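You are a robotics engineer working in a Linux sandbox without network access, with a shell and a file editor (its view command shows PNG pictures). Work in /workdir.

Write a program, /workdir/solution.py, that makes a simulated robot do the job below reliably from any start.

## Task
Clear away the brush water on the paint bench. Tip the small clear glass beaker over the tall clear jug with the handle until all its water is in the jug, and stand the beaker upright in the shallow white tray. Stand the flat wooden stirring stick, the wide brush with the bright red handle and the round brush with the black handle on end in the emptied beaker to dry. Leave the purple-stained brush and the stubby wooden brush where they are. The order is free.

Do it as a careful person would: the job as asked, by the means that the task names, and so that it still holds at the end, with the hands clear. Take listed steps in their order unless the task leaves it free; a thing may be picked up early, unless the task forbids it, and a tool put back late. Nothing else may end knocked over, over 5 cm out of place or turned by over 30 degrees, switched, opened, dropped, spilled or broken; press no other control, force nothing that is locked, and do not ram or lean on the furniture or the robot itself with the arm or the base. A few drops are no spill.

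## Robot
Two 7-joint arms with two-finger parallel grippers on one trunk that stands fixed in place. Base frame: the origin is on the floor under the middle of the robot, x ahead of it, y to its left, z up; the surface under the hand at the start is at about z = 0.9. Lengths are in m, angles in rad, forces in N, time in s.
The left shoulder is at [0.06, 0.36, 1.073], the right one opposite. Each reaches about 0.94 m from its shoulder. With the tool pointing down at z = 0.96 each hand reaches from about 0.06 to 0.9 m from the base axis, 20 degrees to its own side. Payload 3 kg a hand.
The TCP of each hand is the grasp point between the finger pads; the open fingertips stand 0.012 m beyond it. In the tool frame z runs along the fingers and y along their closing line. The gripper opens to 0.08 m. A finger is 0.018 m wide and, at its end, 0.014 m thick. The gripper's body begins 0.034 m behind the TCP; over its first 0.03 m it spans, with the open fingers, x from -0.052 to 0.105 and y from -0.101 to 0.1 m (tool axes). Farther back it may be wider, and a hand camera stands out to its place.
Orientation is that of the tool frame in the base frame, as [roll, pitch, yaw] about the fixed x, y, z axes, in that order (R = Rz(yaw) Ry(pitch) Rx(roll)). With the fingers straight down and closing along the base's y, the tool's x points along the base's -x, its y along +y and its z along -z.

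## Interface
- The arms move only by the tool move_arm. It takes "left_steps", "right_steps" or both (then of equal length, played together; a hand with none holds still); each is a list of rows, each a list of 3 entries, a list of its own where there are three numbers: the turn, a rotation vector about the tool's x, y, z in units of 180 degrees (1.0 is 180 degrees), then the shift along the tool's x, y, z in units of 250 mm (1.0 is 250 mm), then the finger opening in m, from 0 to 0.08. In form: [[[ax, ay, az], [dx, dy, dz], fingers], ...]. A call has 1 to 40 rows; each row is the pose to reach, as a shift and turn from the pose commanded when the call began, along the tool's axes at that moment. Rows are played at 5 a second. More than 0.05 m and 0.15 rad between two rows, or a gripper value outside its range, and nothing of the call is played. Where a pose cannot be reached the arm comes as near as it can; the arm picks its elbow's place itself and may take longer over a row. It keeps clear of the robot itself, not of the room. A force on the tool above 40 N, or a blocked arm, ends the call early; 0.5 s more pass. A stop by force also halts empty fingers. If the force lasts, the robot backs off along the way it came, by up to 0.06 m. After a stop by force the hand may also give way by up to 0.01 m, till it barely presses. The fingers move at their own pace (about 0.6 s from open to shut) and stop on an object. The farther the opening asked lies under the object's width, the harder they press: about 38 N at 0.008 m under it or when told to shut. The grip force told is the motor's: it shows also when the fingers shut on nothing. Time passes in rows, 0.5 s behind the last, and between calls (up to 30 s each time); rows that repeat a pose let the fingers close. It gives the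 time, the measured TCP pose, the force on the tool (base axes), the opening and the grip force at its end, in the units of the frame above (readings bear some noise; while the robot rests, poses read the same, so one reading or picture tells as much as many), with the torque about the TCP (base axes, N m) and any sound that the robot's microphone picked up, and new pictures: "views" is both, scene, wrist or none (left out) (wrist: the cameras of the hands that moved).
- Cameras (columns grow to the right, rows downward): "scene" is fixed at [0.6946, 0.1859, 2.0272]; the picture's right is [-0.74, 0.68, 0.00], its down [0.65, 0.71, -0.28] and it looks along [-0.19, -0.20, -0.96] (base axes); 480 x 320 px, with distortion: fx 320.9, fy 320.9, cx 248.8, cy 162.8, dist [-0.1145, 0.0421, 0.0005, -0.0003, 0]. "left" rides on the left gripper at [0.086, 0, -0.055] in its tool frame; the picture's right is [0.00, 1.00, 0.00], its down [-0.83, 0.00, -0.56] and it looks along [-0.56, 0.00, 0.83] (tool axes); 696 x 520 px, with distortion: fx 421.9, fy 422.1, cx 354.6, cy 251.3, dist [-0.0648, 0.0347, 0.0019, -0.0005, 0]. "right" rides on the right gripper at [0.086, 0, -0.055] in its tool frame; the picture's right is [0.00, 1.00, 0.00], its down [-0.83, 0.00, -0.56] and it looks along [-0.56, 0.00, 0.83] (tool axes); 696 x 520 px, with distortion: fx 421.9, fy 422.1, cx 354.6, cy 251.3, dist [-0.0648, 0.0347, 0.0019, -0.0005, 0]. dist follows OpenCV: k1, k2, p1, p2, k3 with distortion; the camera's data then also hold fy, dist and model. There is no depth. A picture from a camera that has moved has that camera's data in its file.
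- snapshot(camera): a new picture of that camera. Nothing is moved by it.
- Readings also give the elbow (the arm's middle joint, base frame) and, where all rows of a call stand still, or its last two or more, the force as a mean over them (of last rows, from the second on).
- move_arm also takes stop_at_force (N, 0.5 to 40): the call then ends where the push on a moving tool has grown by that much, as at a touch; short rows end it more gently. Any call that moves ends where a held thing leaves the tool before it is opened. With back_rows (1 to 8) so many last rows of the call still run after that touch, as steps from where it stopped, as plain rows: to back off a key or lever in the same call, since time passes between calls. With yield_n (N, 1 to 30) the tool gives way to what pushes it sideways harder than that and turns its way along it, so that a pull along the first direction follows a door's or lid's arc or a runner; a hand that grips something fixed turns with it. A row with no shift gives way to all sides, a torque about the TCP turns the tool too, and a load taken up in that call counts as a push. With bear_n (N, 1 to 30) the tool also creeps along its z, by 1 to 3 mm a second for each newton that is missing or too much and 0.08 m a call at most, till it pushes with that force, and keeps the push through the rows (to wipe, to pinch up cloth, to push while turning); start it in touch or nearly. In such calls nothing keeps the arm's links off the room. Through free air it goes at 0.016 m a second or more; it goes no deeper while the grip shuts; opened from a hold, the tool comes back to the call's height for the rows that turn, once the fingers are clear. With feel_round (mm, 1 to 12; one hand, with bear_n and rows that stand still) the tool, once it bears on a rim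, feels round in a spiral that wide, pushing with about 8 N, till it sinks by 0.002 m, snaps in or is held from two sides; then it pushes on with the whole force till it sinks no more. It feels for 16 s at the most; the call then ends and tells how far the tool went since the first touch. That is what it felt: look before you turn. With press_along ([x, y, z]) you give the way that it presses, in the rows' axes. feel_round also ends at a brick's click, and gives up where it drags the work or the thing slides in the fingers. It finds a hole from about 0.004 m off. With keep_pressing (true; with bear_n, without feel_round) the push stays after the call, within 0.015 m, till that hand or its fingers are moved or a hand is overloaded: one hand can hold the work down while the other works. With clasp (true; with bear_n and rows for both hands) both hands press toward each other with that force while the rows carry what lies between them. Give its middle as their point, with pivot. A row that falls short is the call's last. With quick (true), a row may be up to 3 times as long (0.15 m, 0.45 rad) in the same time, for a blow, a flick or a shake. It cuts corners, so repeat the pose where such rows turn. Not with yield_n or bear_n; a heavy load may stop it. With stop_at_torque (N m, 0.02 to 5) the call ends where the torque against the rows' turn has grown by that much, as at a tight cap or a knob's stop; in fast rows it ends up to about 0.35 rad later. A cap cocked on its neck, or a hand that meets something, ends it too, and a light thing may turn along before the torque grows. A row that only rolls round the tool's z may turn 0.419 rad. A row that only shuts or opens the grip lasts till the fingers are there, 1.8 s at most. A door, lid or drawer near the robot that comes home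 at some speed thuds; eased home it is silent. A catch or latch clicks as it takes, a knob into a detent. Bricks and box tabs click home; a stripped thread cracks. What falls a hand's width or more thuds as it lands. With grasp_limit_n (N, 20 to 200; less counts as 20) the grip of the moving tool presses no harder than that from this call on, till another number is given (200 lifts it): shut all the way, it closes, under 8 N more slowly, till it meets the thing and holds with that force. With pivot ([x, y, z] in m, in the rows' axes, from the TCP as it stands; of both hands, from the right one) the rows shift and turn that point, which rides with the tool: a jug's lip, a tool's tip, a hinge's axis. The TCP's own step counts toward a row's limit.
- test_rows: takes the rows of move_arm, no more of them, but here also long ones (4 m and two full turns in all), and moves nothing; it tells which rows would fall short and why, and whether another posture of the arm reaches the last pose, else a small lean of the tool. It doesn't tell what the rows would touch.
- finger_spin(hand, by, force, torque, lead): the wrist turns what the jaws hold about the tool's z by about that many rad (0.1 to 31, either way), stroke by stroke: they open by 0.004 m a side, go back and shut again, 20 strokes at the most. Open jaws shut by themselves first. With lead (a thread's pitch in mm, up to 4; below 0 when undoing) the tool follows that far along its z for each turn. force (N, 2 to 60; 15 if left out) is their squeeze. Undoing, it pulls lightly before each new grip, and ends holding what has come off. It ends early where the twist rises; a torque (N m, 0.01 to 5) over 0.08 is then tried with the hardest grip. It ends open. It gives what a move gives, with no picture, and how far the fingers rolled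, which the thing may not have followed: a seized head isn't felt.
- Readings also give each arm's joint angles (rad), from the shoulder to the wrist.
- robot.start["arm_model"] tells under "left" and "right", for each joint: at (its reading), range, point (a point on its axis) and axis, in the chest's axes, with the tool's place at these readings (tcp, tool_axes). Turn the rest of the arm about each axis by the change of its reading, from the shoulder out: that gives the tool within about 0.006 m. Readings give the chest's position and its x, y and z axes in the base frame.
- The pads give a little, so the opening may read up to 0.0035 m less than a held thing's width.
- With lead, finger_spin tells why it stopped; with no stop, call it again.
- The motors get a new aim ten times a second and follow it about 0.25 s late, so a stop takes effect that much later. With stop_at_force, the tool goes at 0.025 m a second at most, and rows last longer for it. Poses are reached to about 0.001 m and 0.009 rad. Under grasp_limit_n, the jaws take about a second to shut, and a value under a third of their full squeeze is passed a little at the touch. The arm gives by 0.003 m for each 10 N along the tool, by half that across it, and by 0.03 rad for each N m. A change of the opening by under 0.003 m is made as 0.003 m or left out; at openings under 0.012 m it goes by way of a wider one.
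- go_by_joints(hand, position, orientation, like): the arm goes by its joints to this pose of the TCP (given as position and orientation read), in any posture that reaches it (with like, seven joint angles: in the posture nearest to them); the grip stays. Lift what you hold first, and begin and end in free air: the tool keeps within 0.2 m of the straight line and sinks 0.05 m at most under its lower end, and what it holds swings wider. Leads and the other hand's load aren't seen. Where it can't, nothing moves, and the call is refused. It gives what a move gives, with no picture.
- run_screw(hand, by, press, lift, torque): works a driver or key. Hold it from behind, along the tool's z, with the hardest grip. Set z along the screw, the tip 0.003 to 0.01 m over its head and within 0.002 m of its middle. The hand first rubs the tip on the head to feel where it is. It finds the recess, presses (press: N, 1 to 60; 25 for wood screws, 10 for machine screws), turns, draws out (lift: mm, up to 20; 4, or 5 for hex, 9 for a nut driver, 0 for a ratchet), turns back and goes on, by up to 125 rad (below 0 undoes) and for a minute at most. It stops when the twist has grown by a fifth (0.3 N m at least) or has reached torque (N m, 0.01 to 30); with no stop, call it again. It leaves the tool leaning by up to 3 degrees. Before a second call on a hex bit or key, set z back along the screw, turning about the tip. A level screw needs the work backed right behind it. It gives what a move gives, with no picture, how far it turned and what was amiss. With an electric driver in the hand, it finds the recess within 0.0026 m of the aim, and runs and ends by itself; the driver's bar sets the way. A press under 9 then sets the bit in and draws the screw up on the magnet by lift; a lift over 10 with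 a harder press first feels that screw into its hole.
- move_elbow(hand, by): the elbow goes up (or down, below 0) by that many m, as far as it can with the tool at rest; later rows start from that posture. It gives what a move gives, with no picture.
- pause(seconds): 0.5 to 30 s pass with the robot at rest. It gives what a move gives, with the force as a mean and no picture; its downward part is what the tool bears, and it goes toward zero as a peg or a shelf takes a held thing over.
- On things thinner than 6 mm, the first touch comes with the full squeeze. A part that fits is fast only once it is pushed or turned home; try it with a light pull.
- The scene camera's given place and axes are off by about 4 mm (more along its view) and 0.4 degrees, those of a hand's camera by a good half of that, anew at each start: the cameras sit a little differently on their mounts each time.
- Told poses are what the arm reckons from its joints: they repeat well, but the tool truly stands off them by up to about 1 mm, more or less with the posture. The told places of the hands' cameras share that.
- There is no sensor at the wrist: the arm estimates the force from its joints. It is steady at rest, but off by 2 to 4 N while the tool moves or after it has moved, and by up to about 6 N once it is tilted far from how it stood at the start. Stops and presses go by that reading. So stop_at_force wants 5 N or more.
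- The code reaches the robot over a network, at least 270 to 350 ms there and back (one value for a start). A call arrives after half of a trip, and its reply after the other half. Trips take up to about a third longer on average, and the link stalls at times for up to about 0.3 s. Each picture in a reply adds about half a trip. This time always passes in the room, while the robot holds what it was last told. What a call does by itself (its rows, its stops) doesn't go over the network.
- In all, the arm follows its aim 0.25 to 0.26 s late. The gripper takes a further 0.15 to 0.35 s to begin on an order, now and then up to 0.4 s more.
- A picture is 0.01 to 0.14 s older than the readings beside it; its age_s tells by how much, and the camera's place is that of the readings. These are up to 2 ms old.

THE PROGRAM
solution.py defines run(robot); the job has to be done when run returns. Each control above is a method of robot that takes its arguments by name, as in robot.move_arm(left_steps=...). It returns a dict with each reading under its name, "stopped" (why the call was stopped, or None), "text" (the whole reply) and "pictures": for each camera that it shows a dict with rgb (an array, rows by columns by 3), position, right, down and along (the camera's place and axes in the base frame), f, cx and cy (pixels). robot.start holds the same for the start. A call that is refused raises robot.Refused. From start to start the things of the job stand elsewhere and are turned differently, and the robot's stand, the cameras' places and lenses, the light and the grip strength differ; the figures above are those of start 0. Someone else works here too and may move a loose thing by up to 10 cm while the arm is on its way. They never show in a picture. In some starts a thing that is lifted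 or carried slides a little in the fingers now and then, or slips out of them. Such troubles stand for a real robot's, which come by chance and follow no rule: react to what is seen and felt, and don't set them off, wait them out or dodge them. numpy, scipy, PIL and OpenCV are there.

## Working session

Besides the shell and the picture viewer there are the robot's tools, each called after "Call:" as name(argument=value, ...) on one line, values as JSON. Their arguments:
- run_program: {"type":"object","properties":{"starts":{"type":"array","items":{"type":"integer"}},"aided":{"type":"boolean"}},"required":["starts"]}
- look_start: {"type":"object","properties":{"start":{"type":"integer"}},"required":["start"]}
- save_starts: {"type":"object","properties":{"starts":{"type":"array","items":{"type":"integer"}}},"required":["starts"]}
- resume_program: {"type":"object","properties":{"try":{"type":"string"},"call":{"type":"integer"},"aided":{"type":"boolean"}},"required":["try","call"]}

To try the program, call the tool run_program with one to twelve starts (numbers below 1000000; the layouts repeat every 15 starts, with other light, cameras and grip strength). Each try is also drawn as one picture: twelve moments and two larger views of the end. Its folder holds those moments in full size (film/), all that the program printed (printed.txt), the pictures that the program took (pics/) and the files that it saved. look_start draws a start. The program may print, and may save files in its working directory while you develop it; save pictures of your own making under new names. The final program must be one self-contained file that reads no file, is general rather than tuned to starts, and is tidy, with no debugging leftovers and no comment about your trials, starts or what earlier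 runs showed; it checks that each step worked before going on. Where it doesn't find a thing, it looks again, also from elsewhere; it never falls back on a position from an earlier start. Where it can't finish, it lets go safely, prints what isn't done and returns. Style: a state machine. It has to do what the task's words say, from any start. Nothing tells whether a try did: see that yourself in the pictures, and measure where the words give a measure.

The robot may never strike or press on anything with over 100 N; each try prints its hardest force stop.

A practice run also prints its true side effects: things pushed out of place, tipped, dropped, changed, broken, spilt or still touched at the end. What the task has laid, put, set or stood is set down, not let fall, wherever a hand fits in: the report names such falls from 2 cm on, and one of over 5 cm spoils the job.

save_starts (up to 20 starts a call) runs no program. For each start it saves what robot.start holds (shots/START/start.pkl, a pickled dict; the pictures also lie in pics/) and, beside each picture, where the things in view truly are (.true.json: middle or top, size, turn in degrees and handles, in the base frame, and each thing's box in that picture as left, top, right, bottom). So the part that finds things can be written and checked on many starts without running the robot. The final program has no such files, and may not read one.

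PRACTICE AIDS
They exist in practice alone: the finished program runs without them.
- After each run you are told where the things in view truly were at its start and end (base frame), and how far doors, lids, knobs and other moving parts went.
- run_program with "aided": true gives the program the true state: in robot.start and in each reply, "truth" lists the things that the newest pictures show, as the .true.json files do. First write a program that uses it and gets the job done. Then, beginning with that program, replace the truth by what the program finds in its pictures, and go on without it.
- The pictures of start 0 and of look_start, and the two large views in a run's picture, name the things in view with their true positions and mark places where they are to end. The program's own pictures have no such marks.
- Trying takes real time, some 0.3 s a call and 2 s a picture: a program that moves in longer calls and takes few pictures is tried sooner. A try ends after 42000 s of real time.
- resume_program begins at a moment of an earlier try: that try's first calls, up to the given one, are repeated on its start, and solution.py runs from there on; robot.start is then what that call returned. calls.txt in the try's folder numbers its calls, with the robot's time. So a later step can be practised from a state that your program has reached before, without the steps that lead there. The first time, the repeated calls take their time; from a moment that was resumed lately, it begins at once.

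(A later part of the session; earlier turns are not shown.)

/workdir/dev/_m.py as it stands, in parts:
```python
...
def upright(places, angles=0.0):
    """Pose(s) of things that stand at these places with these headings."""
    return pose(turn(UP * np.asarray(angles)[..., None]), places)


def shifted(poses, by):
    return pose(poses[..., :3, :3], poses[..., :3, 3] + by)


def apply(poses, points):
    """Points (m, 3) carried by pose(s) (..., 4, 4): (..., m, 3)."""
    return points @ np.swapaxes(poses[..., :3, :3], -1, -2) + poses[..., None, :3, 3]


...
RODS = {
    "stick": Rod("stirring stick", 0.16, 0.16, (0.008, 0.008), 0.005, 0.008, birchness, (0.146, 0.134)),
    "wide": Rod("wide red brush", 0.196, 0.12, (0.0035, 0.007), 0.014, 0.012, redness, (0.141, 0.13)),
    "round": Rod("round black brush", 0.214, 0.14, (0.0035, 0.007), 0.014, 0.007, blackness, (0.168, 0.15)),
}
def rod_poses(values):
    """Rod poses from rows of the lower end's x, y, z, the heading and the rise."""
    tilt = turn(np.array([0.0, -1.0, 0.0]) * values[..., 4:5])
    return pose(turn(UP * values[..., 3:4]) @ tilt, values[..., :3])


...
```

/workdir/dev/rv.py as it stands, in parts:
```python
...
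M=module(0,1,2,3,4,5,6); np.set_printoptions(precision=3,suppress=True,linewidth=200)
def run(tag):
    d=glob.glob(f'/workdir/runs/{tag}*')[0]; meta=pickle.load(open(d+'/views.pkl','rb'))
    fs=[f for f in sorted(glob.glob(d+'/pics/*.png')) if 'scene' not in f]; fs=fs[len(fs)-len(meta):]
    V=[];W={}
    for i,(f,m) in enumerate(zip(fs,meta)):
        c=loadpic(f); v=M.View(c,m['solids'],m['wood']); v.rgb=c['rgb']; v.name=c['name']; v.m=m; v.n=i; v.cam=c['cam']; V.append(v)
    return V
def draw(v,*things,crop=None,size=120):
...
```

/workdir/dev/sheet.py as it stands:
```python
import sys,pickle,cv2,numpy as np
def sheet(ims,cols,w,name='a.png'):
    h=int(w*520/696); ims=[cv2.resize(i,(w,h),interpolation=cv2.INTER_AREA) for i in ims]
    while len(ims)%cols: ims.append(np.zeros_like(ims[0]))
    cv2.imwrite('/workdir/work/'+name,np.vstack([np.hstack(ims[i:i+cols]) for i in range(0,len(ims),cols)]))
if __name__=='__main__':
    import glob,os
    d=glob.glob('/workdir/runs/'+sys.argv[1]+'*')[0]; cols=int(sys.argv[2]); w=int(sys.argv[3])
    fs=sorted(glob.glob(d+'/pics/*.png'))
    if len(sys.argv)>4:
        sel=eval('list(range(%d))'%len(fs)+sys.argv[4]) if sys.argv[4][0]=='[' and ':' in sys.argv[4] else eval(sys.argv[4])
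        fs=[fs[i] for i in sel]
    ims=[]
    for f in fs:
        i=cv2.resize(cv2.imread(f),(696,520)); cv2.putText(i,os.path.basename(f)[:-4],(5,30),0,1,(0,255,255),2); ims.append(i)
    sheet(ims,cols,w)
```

```bash
cd /workdir/runs/010_start0; cut -c1-190 log.txt
```

```text
   0.0 SURVEY None
 150.9   seek jug [0, 1, 2] 0.59 at 0.739,-0.109,0.970 err [-3.5  3.6  0. ] T yaw 91.0 tilt 0
 150.9   seek tray [0, 1, 2] 1.09 at 0.566,0.251,0.904 err [-4.5 -0.5  1. ] T yaw -177.0 tilt None
 150.9   seek beaker [0, 1, 2] 0.50 at 0.570,0.255,0.949 tilt 0 err [-2.2  0.1  0. ] T yaw -22.0 tilt 0
 150.9   standing stick [0, 1, 2] 0.22 at 0.552,0.236,0.982 az -160 rise 64 err [-10.6 241.1  79.9] T yaw 139.0 tilt 0
 150.9   seek stick [0, 1, 2] 0.74 at 0.560,-0.004,0.902 az 139 rise 0 err [-2.5  1.   0.5] T yaw 139.0 tilt 0
 150.9   standing wide [0, 1, 2] 0.11 at 0.570,0.231,1.002 az -40 rise 70 err [-10.3 349.3  94.9] T yaw 166.0 tilt 0
 150.9   seek wide [0, 1, 2] 0.86 at 0.578,-0.117,0.907 az 166 rise 0 err [-2.1  0.8  0. ] T yaw 166.0 tilt 0
 150.9   standing round [0, 1, 2] 0.11 at 0.553,0.224,1.000 az -102 rise 57 err [ 45.  554.8  92.7] T yaw 77.0 tilt 0
 150.9   seek round [0, 1, 2] 0.87 at 0.505,-0.331,0.907 az 76 rise 0 err [-2.6 -0.3  0. ] T yaw 77.0 tilt 0
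 150.9 TAKE_ROD stick
 166.3   move left cost 1.0 az 139 grip [146.    0.   10.5] dq 0.02
 166.3   refit stick [10] 0.67 at 0.562,-0.002,0.902 az 139 rise 0 err [-1.   2.5  0.5] T yaw 139.0 tilt 0
 169.0   refit stick [11] 0.52 at 0.565,-0.005,0.902 az 139 rise 0 err [2.3 0.3 0.5] T yaw 139.0 tilt 0
 169.0   standing stick [11] 0.00 at 0.650,0.255,0.904 az 0 rise 0 err [ 86.8 260.1   2. ] T yaw 139.0 tilt 0
 169.0   seek stick [11] 0.46 at 0.571,-0.010,0.902 az 138 rise 0 err [ 7.6 -4.5  0.5] T yaw 139.0 tilt 0
 172.3   feel left False [ 0.6 -0.3 -0.1] [0.9, 0.6, 0.0]
 174.4   shut left 0.0148 38.2
 177.3 STAND_ROD stick
 183.2   move left cost 0.6 az 60 grip [146.    0.   10.5] dq 0.03
 189.2   held stick [12, 13] 0.18 at 0.601,0.308,1.093 az 60 rise 57 err [-2.4 -4.8  6.7] T yaw 59.0 tilt 64 change [17.9  7.2] | nominal  [0.9 0.8 2.2] 
 189.2   refit beaker [12, 13] 0.65 at 0.569,0.256,0.949 tilt 0 err [-3.4  1.3  0. ] T yaw -22.0 tilt 0
 196.3   feel left False [-0.2 -0.7 -0.4] [3.2, 0.1, -5.5]
 198.6    STOP move_arm stopped in row 7 (left hand): the force on the tool changed by as much as was asked; the commanded pose now lies on the row's line, as far along as th
 198.6   feel left True [ 2.5  4.1 10.1] [2.3, -0.4, -4.6]
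 203.9    TRUTH moved stick [ 603.  313. 1086.] -> [578. 272. 975.] 67.0 55
 203.9   refit beaker [14, 15] 0.55 at 0.572,0.256,0.949 tilt 0 err [-0.2  2.3  0. ] T yaw -22.0 tilt 0
 203.9   seek beaker [14, 15] 0.43 at 0.574,0.257,0.949 tilt 0 err [1.9 3.4 0. ] T yaw -22.0 tilt 0
 203.9   standing stick [14, 15] 0.28 at 0.580,0.274,0.978 az 68 rise 59 err [2.1 2.2 3.2] T yaw 67.0 tilt 55
 203.9 !!! TROUBLE the stirring stick is not seen in the beaker
 203.9 RECOVER stick
 203.9 SURVEY stick
 232.6   seek jug [16, 17, 18] 0.58 at 0.739,-0.109,0.970 err [-3.9  4.   0. ] T yaw 91.0 tilt 0
 232.6   seek tray [16, 17, 18] 1.14 at 0.566,0.252,0.904 err [-4.   0.5  1. ] T yaw -177.0 tilt None
 232.6   seek beaker [16, 17, 18] 0.44 at 0.569,0.255,0.949 tilt 0 err [-2.9  1.   0. ] T yaw -22.0 tilt 0
 232.6   standing stick [16, 17, 18] 0.64 at 0.577,0.276,0.975 az 67 rise 55 err [-1.1  3.5  0.4] T yaw 67.0 tilt 55
 232.6   seek stick [16, 17, 18] 0.64 at 0.577,0.276,0.975 az 67 rise 55 err [-1.1  3.5  0.4] T yaw 67.0 tilt 55
 232.6   standing wide [16, 17, 18] 0.09 at 0.546,0.254,0.998 az -147 rise 64 err [-34.5 372.   90.8] T yaw 166.0 tilt 0
 232.6   seek wide [16, 17, 18] 0.88 at 0.578,-0.117,0.907 az 166 rise 0 err [-2.4  1.2  0. ] T yaw 166.0 tilt 0
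 232.6   standing round [16, 17, 18] 0.09 at 0.536,0.270,1.009 az -167 rise 67 err [ 27.5 601.  101.8] T yaw 77.0 tilt 0
 232.6   seek round [16, 17, 18] 0.86 at 0.506,-0.331,0.907 az 76 rise 0 err [-2.3  0.2  0. ] T yaw 77.0 tilt 0
 232.6 TAKE_ROD wide
 248.0   move right cost 2.5 az 166 grip [142.7   0.    8.7] dq 0.06
 248.0   refit wide [26] 0.73 at 0.585,-0.118,0.907 az 166 rise 0 err [4.8 0.5 0. ] T yaw 166.0 tilt 0
 250.7   refit wide [27] 0.81 at 0.583,-0.117,0.907 az 166 rise 0 err [2.6 0.7 0. ] T yaw 166.0 tilt 0
 253.8   feel right False [ 0.1  0.2 -0.3] [-0.9, 0.8, 0.5]
 256.1   shut right 0.0184 37.7
 258.9 STAND_ROD wide
 270.3   move right cost 1.9 az 60 grip [142.7   0.    8.7] dq 0.02
 274.0   held wide [28, 29] 0.88 at 0.608,0.287,1.115 az 60 rise 75 err [-0.3 -1.8 -0.9] T yaw 59.0 tilt 76 change [4.6 0.9] | nominal  [ 0.4 -0.5 -4.2] 
 274.0   refit beaker [28, 29] 0.56 at 0.569,0.254,0.949 tilt 0 err [-2.9 -0.1  0. ] T yaw -22.0 tilt 0
 274.0   seek beaker [28, 29] 0.56 at 0.569,0.254,0.949 tilt 0 err [-2.9 -0.1  0. ] T yaw -22.0 tilt 0
 274.0   standing stick [28, 29] 0.89 at 0.584,0.274,0.978 az 87 rise 59 err [5.9 2.3 3.3] T yaw 67.0 tilt 55
 278.0    STOP move_arm stopped in row 9 (right hand): the force on the tool changed by as much as was asked; the commanded pose now lies on the row's line, as far along as t
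 278.0   feel right True [ 9.4 15.2 72.8] [1.5, 2.5, -0.9]
 278.0 !!! TROUBLE the held thing met something on its way down
 278.0 RECOVER wide
 279.4 STAND_ROD wide
 283.6   move right cost 1.0 az 60 grip [139.7  -0.    7.1] dq 0.03
 283.6   held wide [30, 31] 0.84 at 0.587,0.303,1.108 az 60 rise 71 err [-0.8 -2.5 -1. ] T yaw 60.0 tilt 70 change [0.4 0.6] | nominal  [-0.6 -2.1 -1.2] 
 283.6   refit beaker [30, 31] 0.56 at 0.569,0.254,0.949 tilt 0 err [-3.2 -0.1  0. ] T yaw -22.0 tilt 0
 283.6   seek beaker [30, 31] 0.56 at 0.569,0.254,0.949 tilt 0 err [-3.2 -0.1  0. ] T yaw -22.0 tilt 0
 283.6   standing stick [30, 31] 0.94 at 0.589,0.274,0.978 az 96 rise 58 err [10.8  2.2  2.8] T yaw 67.0 tilt 55
 291.1   feel right False [-0.8  0.3  0.4] [0.8, 2.7, -1.4]
 294.1    STOP move_arm stopped in row 11 (right hand): the force on the tool changed by as much as was asked; the commanded pose now lies on the row's line, as far along as 
 294.1   feel right True [1.2 1.3 6.2] [1.1, 2.8, -1.1]
 299.2    TRUTH moved stick [578. 272. 975.] -> [576. 279. 980.] 69.0 62
 299.2    TRUTH moved wide [ 588.  306. 1109.] -> [577. 275. 996.] 58.0 62
 299.2   refit beaker [32, 33] 0.43 at 0.563,0.255,0.949 tilt 0 err [-2.2  0.   0. ] T yaw -24.0 tilt 0
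 299.2   seek beaker [32, 33] 0.43 at 0.563,0.255,0.949 tilt 0 err [-1.9 -0.4  0. ] T yaw -24.0 tilt 0
 299.2   standing stick [32, 33] 0.45 at 0.577,0.280,0.982 az 85 rise 64 err [1.4 1.3 1.9] T yaw 69.0 tilt 62
 299.2   standing wide [32, 33] 0.57 at 0.578,0.274,0.997 az 76 rise 63 err [ 0.9 -1.2  1.5] T yaw 58.0 tilt 62
 299.2 TAKE_ROD round
 305.6   move right cost 1.3 az 76 grip [169.7   0.    8.7] dq 0.01
 305.6   refit round [34] 0.00 at 0.506,-0.331,0.907 az 76 rise 0 err [-2.3  0.2  0. ] T yaw 77.0 tilt 0
 305.6   standing round [34] 0.00 at 0.670,0.255,0.904 az 0 rise 0 err [161.8 586.   -3. ] T yaw 77.0 tilt 0
 305.6   seek round [34] None
 305.6 !!! TROUBLE the round is not where it was
 305.6 RECOVER round
 305.6 SURVEY round
 335.7   seek jug [35, 36, 37] 0.63 at 0.739,-0.110,0.970 err [-3.5  2.9  0. ] T yaw 91.0 tilt 0
 335.7   seek tray [35, 36, 37] 1.05 at 0.567,0.252,0.904 err [-3.  1.  1.] T yaw -177.0 tilt None
 335.7   seek beaker [35, 36, 37] None
 335.7   seek stick [35, 36, 37] None
 335.7   seek wide [35, 36, 37] None
 335.7   seek round [35, 36, 37] 0.85 at 0.505,-0.332,0.907 az 77 rise 0 err [-3.2 -1.   0. ] T yaw 77.0 tilt 0
 335.7 SURVEY round
 369.4   seek jug [45, 46, 47] 0.61 at 0.739,-0.109,0.970 err [-3.5  4.   0. ] T yaw 91.0 tilt 0
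 369.4   seek tray [45, 46, 47] 0.96 at 0.566,0.252,0.904 err [-4.5  1.   1. ] T yaw -177.0 tilt None
 369.4   seek beaker [45, 46, 47] 0.36 at 0.563,0.256,0.949 tilt 0 err [-2.   0.9  0. ] T yaw -24.0 tilt 0
 369.4   standing stick [45, 46, 47] 0.22 at 0.537,0.242,0.982 az -109 rise 64 err [-38.6 -37.4   1.9] T yaw 69.0 tilt 62
 369.4   seek stick [45, 46, 47] 0.44 at 0.474,-0.305,0.902 az 90 rise 0 err [-102.2 -584.5  -77.5] T yaw 69.0 tilt 62
 369.4   standing wide [45, 46, 47] 0.62 at 0.576,0.278,0.998 az 62 rise 64 err [-0.5  3.2  2.3] T yaw 58.0 tilt 62
 369.4   seek wide [45, 46, 47] 0.62 at 0.576,0.278,0.998 az 62 rise 64 err [-0.5  3.2  2.3] T yaw 58.0 tilt 62
 369.4   standing round [45, 46, 47] 0.16 at 0.580,0.284,1.006 az 64 rise 64 err [ 71.6 615.   99.4] T yaw 77.0 tilt 0
 369.4   seek round [45, 46, 47] 0.85 at 0.504,-0.333,0.907 az 78 rise 0 err [-3.9 -2.1  0. ] T yaw 77.0 tilt 0
 369.4 TAKE_ROD stick
 388.7   move left cost 5.8 az 90 grip [146.    0.   10.5] dq 0.00
 388.7   refit stick [55] 0.13 at 0.476,-0.300,0.902 az 88 rise 0 err [-100.2 -579.   -77.5] T yaw 69.0 tilt 62
 388.7   standing stick [55] 0.00 at 0.643,0.256,0.904 az 0 rise 0 err [ 67.  -23.1 -76. ] T yaw 69.0 tilt 62
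 388.7   seek stick [55] None
 388.7 !!! TROUBLE the stick is not where it was
 388.7 RECOVER stick
 388.7 SURVEY stick
 418.8   seek jug [56, 57, 58] 0.61 at 0.739,-0.109,0.970 err [-3.5  3.6  0. ] T yaw 91.0 tilt 0
 418.8   seek tray [56, 57, 58] 1.03 at 0.568,0.252,0.904 err [-2.5  1.   1. ] T yaw -177.0 tilt None
 418.8   seek beaker [56, 57, 58] 0.51 at 0.995,0.587,0.945 tilt 0 err [430.4 332.4  -4. ] T yaw -24.0 tilt 0
 418.8   standing stick [56, 57, 58] 0.34 at 1.008,0.565,0.977 az -40 rise 62 err [432.1 285.9  -3.4] T yaw 69.0 tilt 62
 418.8   seek stick [56, 57, 58] 0.34 at 1.008,0.565,0.977 az -40 rise 62 err [432.1 285.9  -3.4] T yaw 69.0 tilt 62
 418.8   standing wide [56, 57, 58] 0.29 at 0.973,0.565,0.990 az -174 rise 59 err [395.9 289.6  -6. ] T yaw 58.0 tilt 62
 418.8   seek wide [56, 57, 58] None
 418.8   standing round [56, 57, 58] 0.18 at 1.020,0.565,0.997 az -67 rise 59 err [512.2 896.1  90.3] T yaw 77.0 tilt 0
 418.8   seek round [56, 57, 58] 0.85 at 0.505,-0.331,0.907 az 77 rise 0 err [-2.6  0.3  0. ] T yaw 77.0 tilt 0
 418.8 SURVEY stick
 456.1   seek jug [66, 67, 68] 0.56 at 0.739,-0.110,0.970 err [-3.1  2.9  0. ] T yaw 91.0 tilt 0
 456.1   seek tray [66, 67, 68] 1.12 at 0.567,0.253,0.904 err [-3.5  1.5  1. ] T yaw -177.0 tilt None
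 456.1   seek beaker [66, 67, 68] None
 456.1   seek stick [66, 67, 68] None
 456.1   seek wide [66, 67, 68] None
 456.1   seek round [66, 67, 68] 0.85 at 0.505,-0.332,0.907 az 76 rise 0 err [-2.6 -0.8  0. ] T yaw 77.0 tilt 0
 456.1 SURVEY stick
 493.1   seek jug [76, 77, 78] 0.59 at 0.739,-0.109,0.970 err [-3.9  3.6  0. ] T yaw 91.0 tilt 0
 493.1   seek tray [76, 77, 78] 1.01 at 0.566,0.252,0.904 err [-4.5  0.5  1. ] T yaw -177.0 tilt None
 493.1   seek beaker [76, 77, 78] 0.37 at 0.563,0.256,0.949 tilt 0 err [-2.4  0.8  0. ] T yaw -24.0 tilt 0
 493.1   standing stick [76, 77, 78] 0.24 at 0.550,0.233,0.981 az -158 rise 62 err [-25.9 -46.1   0.7] T yaw 69.0 tilt 62
 493.1   seek stick [76, 77, 78] None
 493.1   standing wide [76, 77, 78] 0.66 at 0.577,0.278,0.999 az 61 rise 65 err [-0.1  3.2  2.6] T yaw 58.0 tilt 62
 493.1   seek wide [76, 77, 78] 0.66 at 0.577,0.278,0.999 az 61 rise 65 err [-0.1  3.2  2.6] T yaw 58.0 tilt 62
 493.1   standing round [76, 77, 78] 0.17 at 0.576,0.281,1.009 az 68 rise 67 err [ 68.3 612.3 101.8] T yaw 77.0 tilt 0
 493.1   seek round [76, 77, 78] 0.87 at 0.506,-0.330,0.907 az 77 rise 0 err [-2.1  1.   0. ] T yaw 77.0 tilt 0
 493.1 SURVEY stick
 533.1   seek jug [86, 87, 88] 0.61 at 0.739,-0.110,0.970 err [-3.5  2.9  0. ] T yaw 91.0 tilt 0
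 533.1   seek tray [86, 87, 88] 1.07 at 0.568,0.253,0.904 err [-2.5  1.5  1. ] T yaw -177.0 tilt None
 533.1   seek beaker [86, 87, 88] 0.36 at 0.563,0.256,0.949 tilt 0 err [-1.9  1.4  0. ] T yaw -24.0 tilt 0
 533.1   standing stick [86, 87, 88] 0.27 at 0.543,0.265,0.986 az -152 rise 71 err [-32.6 -13.8   5.7] T yaw 69.0 tilt 62
 533.1   seek stick [86, 87, 88] None
 533.1   standing wide [86, 87, 88] 0.56 at 0.576,0.278,0.997 az 59 rise 63 err [-0.5  2.6  1.1] T yaw 58.0 tilt 62
 533.1   seek wide [86, 87, 88] 0.56 at 0.576,0.278,0.997 az 59 rise 63 err [-0.5  2.6  1.1] T yaw 58.0 tilt 62
 533.1   standing round [86, 87, 88] 0.17 at 0.577,0.280,1.010 az 63 rise 69 err [ 68.9 611.1 102.9] T yaw 77.0 tilt 0
 533.1   seek round [86, 87, 88] 0.84 at 0.505,-0.332,0.907 az 77 rise 0 err [-3.2 -0.8  0. ] T yaw 77.0 tilt 0
 533.1 TAKE_ROD round
 544.0   move right cost 1.9 az 77 grip [169.7   0.    8.7] dq 0.03
 544.0   refit round [96] 0.00 at 0.505,-0.332,0.907 az 77 rise 0 err [-3.2 -0.8  0. ] T yaw 77.0 tilt 0
 544.0   standing round [96] 0.00 at 0.670,0.256,0.904 az 0 rise 0 err [162.1 587.4  -3. ] T yaw 77.0 tilt 0
 544.0   seek round [96] None
 544.0 !!! TROUBLE the round is not where it was
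 544.0 RECOVER round
 544.0 INSPECT round
 554.4   refit tray [97, 98] 1.21 at 0.566,0.250,0.904 err [-4.5 -0.7  1. ] T yaw -177.0 tilt None
 554.4   refit beaker [97, 98] 0.49 at 0.562,0.255,0.949 tilt 0 err [-2.8 -0.3  0. ] T yaw -24.0 tilt 0
 554.4   seek beaker [97, 98] 0.37 at 0.563,0.256,0.949 tilt 0 err [-2.   1.4  0. ] T yaw -24.0 tilt 0
 554.4   standing wide [97, 98] 0.52 at 0.576,0.277,0.996 az 58 rise 62 err [-1.5  2.3  0.2] T yaw 58.0 tilt 62
 554.4 FINISH round
 560.7 END ['the stirring stick does not stand in the beaker', 'the round black brush does not stand in the beaker'] real 19360s
```

```bash
cd /workdir/dev; cat > t10.py <<'EOF'
from rv import *
V=run('010'); B=np.array([.57,.26,.98])
ims=[draw(V[i]) for i in (12,14,28,34)]+[draw(V[i],crop=B,size=130) for i in (13,15,29,33)]+[draw(V[32])]+[draw(V[i],crop=B,size=130) for i in (36,97,98)]
sheet(ims,4,480)
EOF
python3 t10.py; cd ../runs; ls 003_start0 004_start0; cat 004_start0/printed.txt | cut -c1-160 | head -20; cat 003_start0/printed.txt | cut -c1-160 | tail -30
```

```text
003_start0:
calls.txt
film
film.png
pics
pics.pkl
printed.txt
solution.py

004_start0:
calls.txt
film
film.png
pics
pics.pkl
printed.txt
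solution.py
['stopped', 'text', 'time', 'left_position', 'left_orientation', 'left_contact_force', 'left_torque', 'left_gripper_width', 'left_finger_force', 'left_joint ang
right t 72.8 p [ 0.501  -0.3995  1.2484] err [ 1.   0.5 -1.6] [0.001 0.    0.004] w 0.08 gf 0.0 F [-1.3, 1.0, -0.2] q [-0.175, -0.36, 0.07, 1.995, 0.024, 1.506,
left t 77.7 p [0.4996 0.3995 1.25  ] err [-0.4 -0.5  0. ] [ 0.001 -0.002 -0.002] w 0.08 gf 0.2 F [0.3, 1.4, -1.2] q [0.14, -0.37, -0.185, 1.993, -0.066, 1.511, 
right t 79.1 p [ 0.4506 -0.4495  1.2486] err [ 0.6  0.5 -1.4] [ 0.002 -0.002  0.004] w 0.08 gf 0.1 F [-1.3, 2.8, -0.5] q [-0.209, -0.487, -0.012, 2.103, -0.003,
left t 85.9 p [0.5965 0.009  1.1622] err [-14.   55.3  12.2] [ 0.004 -0.001 -0.303] w 0.036 gf 0.1 F [0.4, 1.3, -0.3] q [-1.726, -1.396, 1.058, 1.391, 1.47, 2.1
  TEXT time: 85.9
left_position: [0.5965, 0.009, 1.1622]
left_orientation: [-3.138, 0.002, -1.019]
left_contact_force: [0.4, 1.3, -0.3]
left_torque: [-0.2, 0.11, -0.09]
left_gripper_width: 0.036
left_finger_force: 0.1
left_joint angles: [-1.726, -1.396, 1.058, 1.391, 1.47, 2.101, 2.072]
left_elbow: [0.178, 0.071, 1.168]
left hand out of reach, approached as far as the arm can: row 19 (row 19: joint 7 at 
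left t 87.0 p [0.5967 0.0083 1.158 ] err [-13.8  54.6 184.8] [ 0.001 -0.001 -0.305] w 0.036 gf 0.0 F [-0.1, 1.8, -1.1] q [-1.78, -1.497, 0.953, 1.401, 1.6, 2.19
  TEXT time: 87.0
left_position: [0.5967, 0.0083, 1.158]
left_orientation: [-3.14, 0.0, -1.021]
left_contact_force: [-0.1, 1.8, -1.1]
{'name': 'glue size beaker', 'centre': [0.711, -0.272, 0.975], 'size': [0.08, 0.078, 0.09], 'yaw': 0.0, 'tilt': 0, 'foot_top_z': [0.929, 1.02]}
[-0.9, -0.6, -3.2]
right t 21.4 p [ 0.7089 -0.3084  1.1506] err [-0.1 -0.6 -0.4] [-0.003  0.002 -0.002] w 0.0046 gf 38.1 F [-2.6, -1.7, -3.8] q [0.058, 0.009, 0.021, 2.08, 0.037, 
every row is in reach
right t 25.6 p [ 0.6835 -0.0869  1.1388] err [ 0.2 -0.   0. ] [0.    0.001 0.006] w 0.0044 gf 37.8 F [-0.3, -1.2, -3.4] q [0.435, 0.353, 0.164, 1.501, -0.695, 1
right t 29.0 p [ 0.6856 -0.0904  1.1132] err [0.1 0.4 0.4] [-0.002 -0.005 -0.   ] w 0.0044 gf 38.1 F [-0.1, 0.8, -2.8] q [0.14, 0.386, 0.272, 1.468, 0.079, 1.25
right t 34.0 p [ 0.6923 -0.1029  1.0994] err [-0.3  0.2  0.4] [0.002 0.003 0.001] w 0.0044 gf 38.3 F [0.5, 3.7, -2.6] q [-0.063, 0.52, 0.356, 1.381, 0.522, 1.42
right t 42.2 p [ 0.7051 -0.1253  1.0956] err [-0.4  0.1  0.3] [ 0.004 -0.001  0.004] w 0.0044 gf 38.2 F [1.0, 6.0, -4.4] q [-0.271, 0.812, 0.492, 1.23, 0.946, 1
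[{'name': 'glue size beaker', 'centre': [0.72, -0.078, 1.109], 'size': [0.08, 0.078, 0.09], 'yaw': 120.0, 'tilt': 115, 'foot_top_z': [1.053, 1.164]}, {'name': '
right t 48.8 p [ 0.6835 -0.0873  1.1395] err [ 0.2 -0.4  0.7] [ 0.005  0.002 -0.   ] w 0.0044 gf 37.3 F [-2.3, -0.9, -0.7] q [0.463, 0.353, 0.129, 1.497, -0.679
left t 52.4 p [0.4649 0.4684 1.104 ] err [-0.1 -0.5  0.1] [-0.001 -0.002  0.005] w 0.08 gf 0.0 F [1.8, 2.0, 2.2] q [-0.14, -0.236, -0.586, 2.489, 1.138, 1.534, 
right t 56.6 p [0.6019 0.23   1.1558] err [ 0.4  0.2 -0.2] [ 0.    -0.    -0.003] w 0.0044 gf 38.3 F [-0.5, 1.2, -2.3] q [0.307, 0.578, 0.672, 1.389, -0.374, 0.
right t 58.6 p [0.6016 0.2293 1.0057] err [ 0.1 -0.5 -0.3] [ 0.002 -0.002 -0.004] w 0.0044 gf 37.7 F [-0.6, 2.2, -1.7] q [0.365, 0.702, 0.541, 1.557, -0.475, 0.
{'name': 'glue size beaker', 'centre': [0.576, 0.254, 0.969], 'size': [0.08, 0.078, 0.09], 'yaw': 50.0, 'tilt': 1, 'foot_top_z': [0.924, 1.015]}
right t 61.9 p [0.602  0.2297 0.9854] err [ 0.5 -0.1  9.4] [ 0.001  0.003 -0.004] w 0.0044 gf 38.1 F [-0.9, 1.7, -0.2] q [0.38, 0.73, 0.518, 1.559, -0.485, 0.35
  TEXT time: 61.9
left_position: [0.4647, 0.4686, 1.1039]
left_orientation: [-3.136, -1.349, -1.122]
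left_contact_force: [1.5, 3.6, 2.3]
left_torque: [0.11, 0.19, -0.35]
left_gripper_width: 0.08
left_finger_force: 0.1
left_joint angles: [-0.14, -0.236, -0.586, 2.489, 1.138, 1.534, 0.845]
left_elbow: [0.0469, 0.4041, 1.3961]
right_position: [0.602, 0.2297, 0.9854]
right_orientation: [3.042, 0.607, -2.33]

{'name': 'glue size beaker', 'centre': [0.576, 0.255, 0.949], 'size': [0.08, 0.078, 0.09], 'yaw': 50.0, 'tilt': 0, 'foot_top_z': [0.904, 0.995]}
right t 65.1 p [0.602  0.2298 0.9854] err [0.  0.1 0. ] [0. 0. 0.] w 0.0354 gf 0.0 F [-1.2, 1.8, -0.3] q [0.38, 0.73, 0.518, 1.559, -0.485, 0.351, 0.244] stop N
right t 67.2 p [0.6011 0.2298 1.0858] err [-0.4  0.  -0.2] [-0.005 -0.003  0.002] w 0.0354 gf 0.0 F [0.5, 2.5, -2.2] q [0.333, 0.613, 0.606, 1.497, -0.398, 0.53
```

View /workdir/work/a.png

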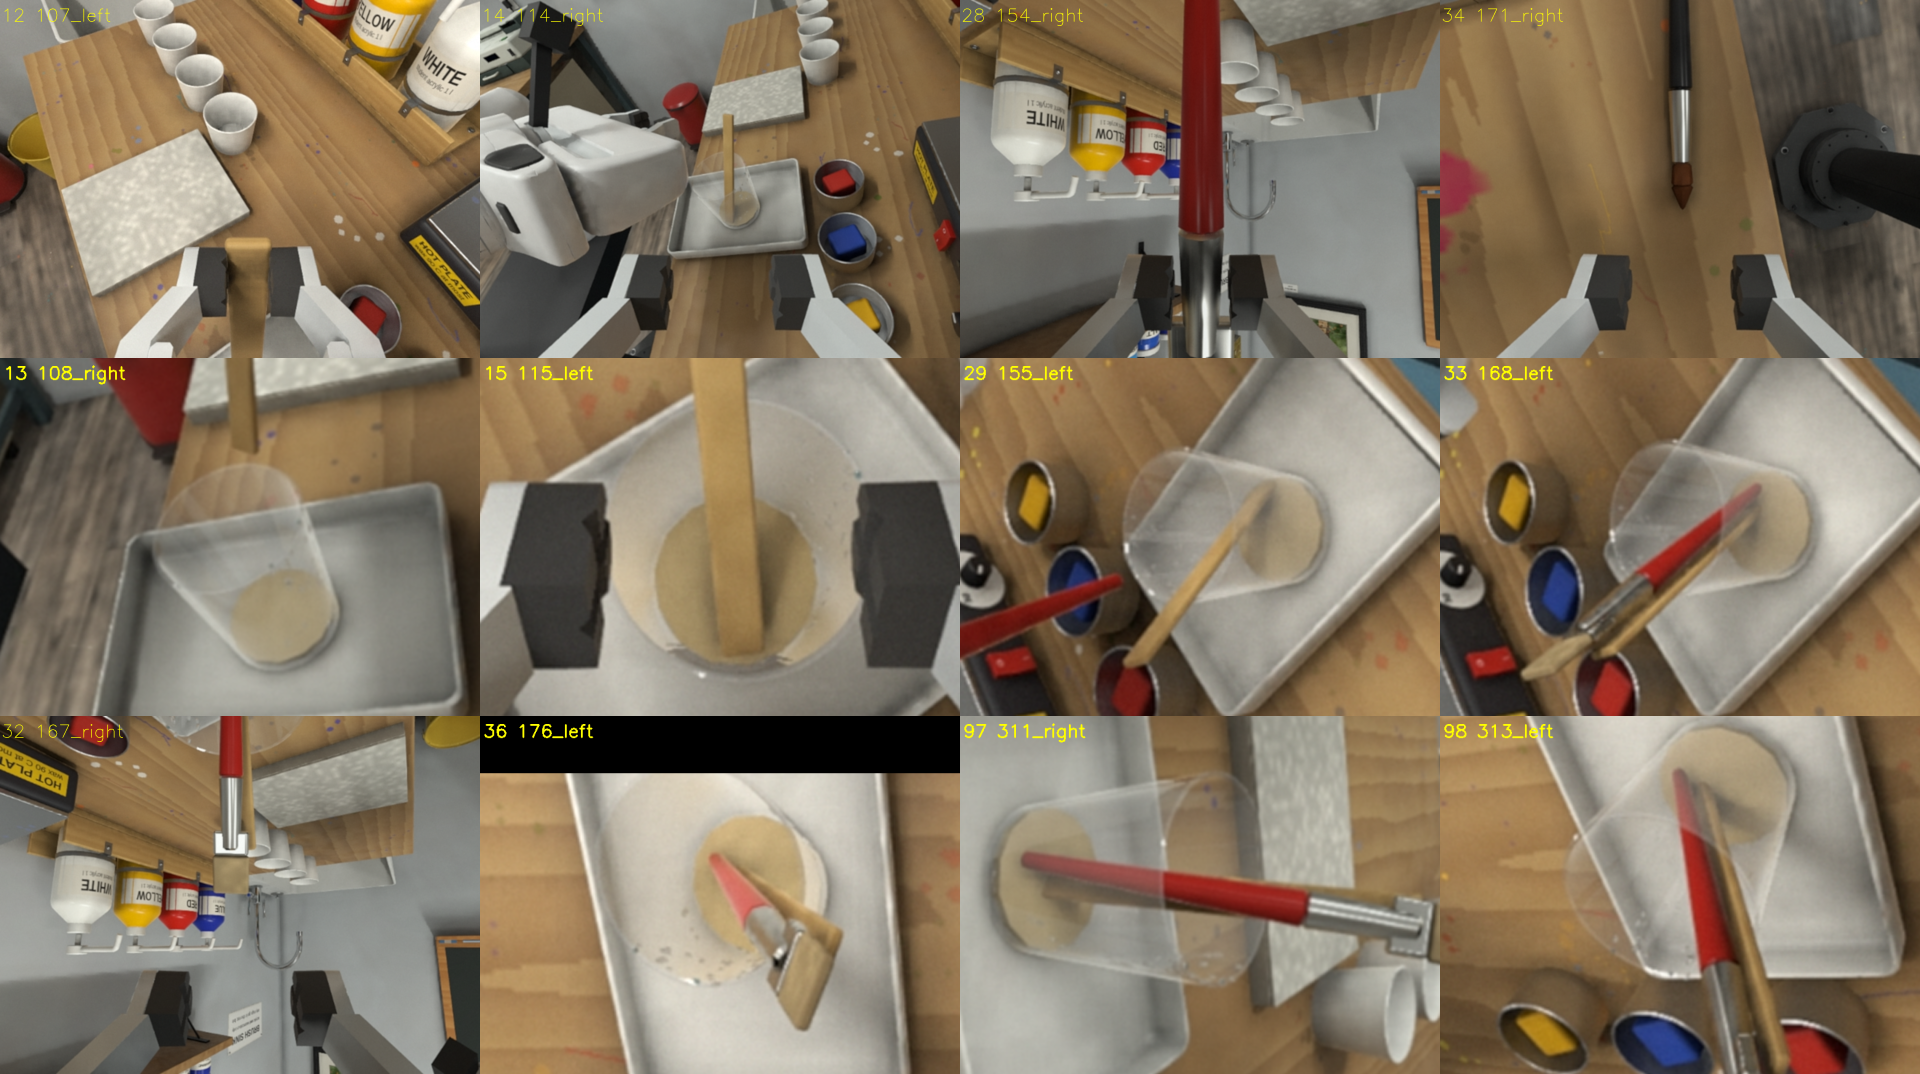

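```bash
cd /workdir/dev; cat >> rv.py <<'EOF'
def truepose(v,n,flip=False):
    t=v.m['truth'][n]; c=np.array(t['centre'],float)
    if n not in M.RODS: return M.upright(c-[0,0,.045])
    P=M.rod_poses(np.array([0,0,0,np.radians(t['yaw']+180*flip),np.radians(t['tilt'])])); return M.shifted(P,c-P[:3,0]*(M.RODS[n].length/2-(.002 if n!='stick' else 0)))
def rerr(P,T,n):
    L=np.array([[0,0,0],[.1,0,0],[M.RODS[n].length,0,0]]); return (np.linalg.norm(M.apply(P,L)-M.apply(T,L),axis=1)*1000).round().astype(int)
EOF
cat > t10.py <<'EOF'
from rv import *
V=run('010')
B=truepose(V[29],'beaker')[:3,3]; S=truepose(V[29],'stick')
print('stick tip',(S[:3,3]-B)*1000,'at rim',(S[:3,3]+S[:3,0]*(.994-S[2,3])/S[2,0]-B)*1000)
for i in (28,30):
    W=truepose(V[i+1],'wide'); print('wide tip at ready',(W[:3,3]-B)*1000,W[:3,0])
    for d in (0,.02,.035,.05,.07,.1):
        for nm,dirn in (('along',W[:3,0]),('down',M.UP)):
            p=(W[:3,3]-dirn*d-S[:3,3])@S[:3,:3]; print('  ',nm,d,p*1000,end='')
        print()
B=truepose(V[98],'beaker')[:3,3]
for n in('stick','wide'):
    S=truepose(V[98],n); print(n,'tip',(S[:3,3]-B)*1000,'at rim',(S[:3,3]+S[:3,0]*(.994-S[2,3])/S[2,0]-B)*1000)
import glob
ims=[cv2.imread(f) for f in sorted(glob.glob('/workdir/runs/004_start0/pics/*.png')) if 'scene' not in f][-4:]
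sheet(ims,4,480)
EOF
python3 t10.py; cat ../runs/004_start0/calls.txt | tail -4
```

```text
stick tip [-11.929 -24.238   5.468] at rim [11.198 30.246 90.   ]
wide tip at ready [ 24.038  15.093 118.852] [0.125 0.207 0.97 ]
   along 0 [121.705 -17.74   23.865]   down 0 [121.705 -17.74   23.865]
   along 0.02 [103.061 -17.067  16.659]   down 0.02 [105.322 -17.74   12.394]
   along 0.035 [ 89.077 -16.562  11.255]   down 0.035 [ 93.035 -17.74    3.79 ]
   along 0.05 [ 75.094 -16.057   5.85 ]   down 0.05 [ 80.748 -17.74   -4.814]
   along 0.07 [ 56.449 -15.384  -1.356]   down 0.07 [ 64.365 -17.74  -16.285]
   along 0.1 [ 28.482 -14.374 -12.164]   down 0.1 [ 39.79  -17.74  -33.492]
wide tip at ready [ -0.417  23.565 114.79 ] [0.171 0.296 0.94 ]
   along 0 [117.37    8.081  22.974]   down 0 [117.37    8.081  22.974]
   along 0.02 [98.081  8.915 17.756]   down 0.02 [100.987   8.081  11.503]
   along 0.035 [83.614  9.54  13.843]   down 0.035 [88.7    8.081  2.899]
   along 0.05 [69.147 10.165  9.929]   down 0.05 [76.413  8.081 -5.705]
   along 0.07 [49.858 10.999  4.711]   down 0.07 [ 60.03    8.081 -17.176]
   along 0.1 [20.924 12.249 -3.116]   down 0.1 [ 35.455   8.081 -34.383]
stick tip [ -2.459 -11.063   5.364] at rim [13.668 30.95  90.   ]
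wide tip [-11.883 -18.221   7.237] at rim [11.436 19.098 90.   ]
103 201.9 s move_arm
104 202.3 s snapshot
105 202.8 s snapshot
106 207.3 s move_arm
```

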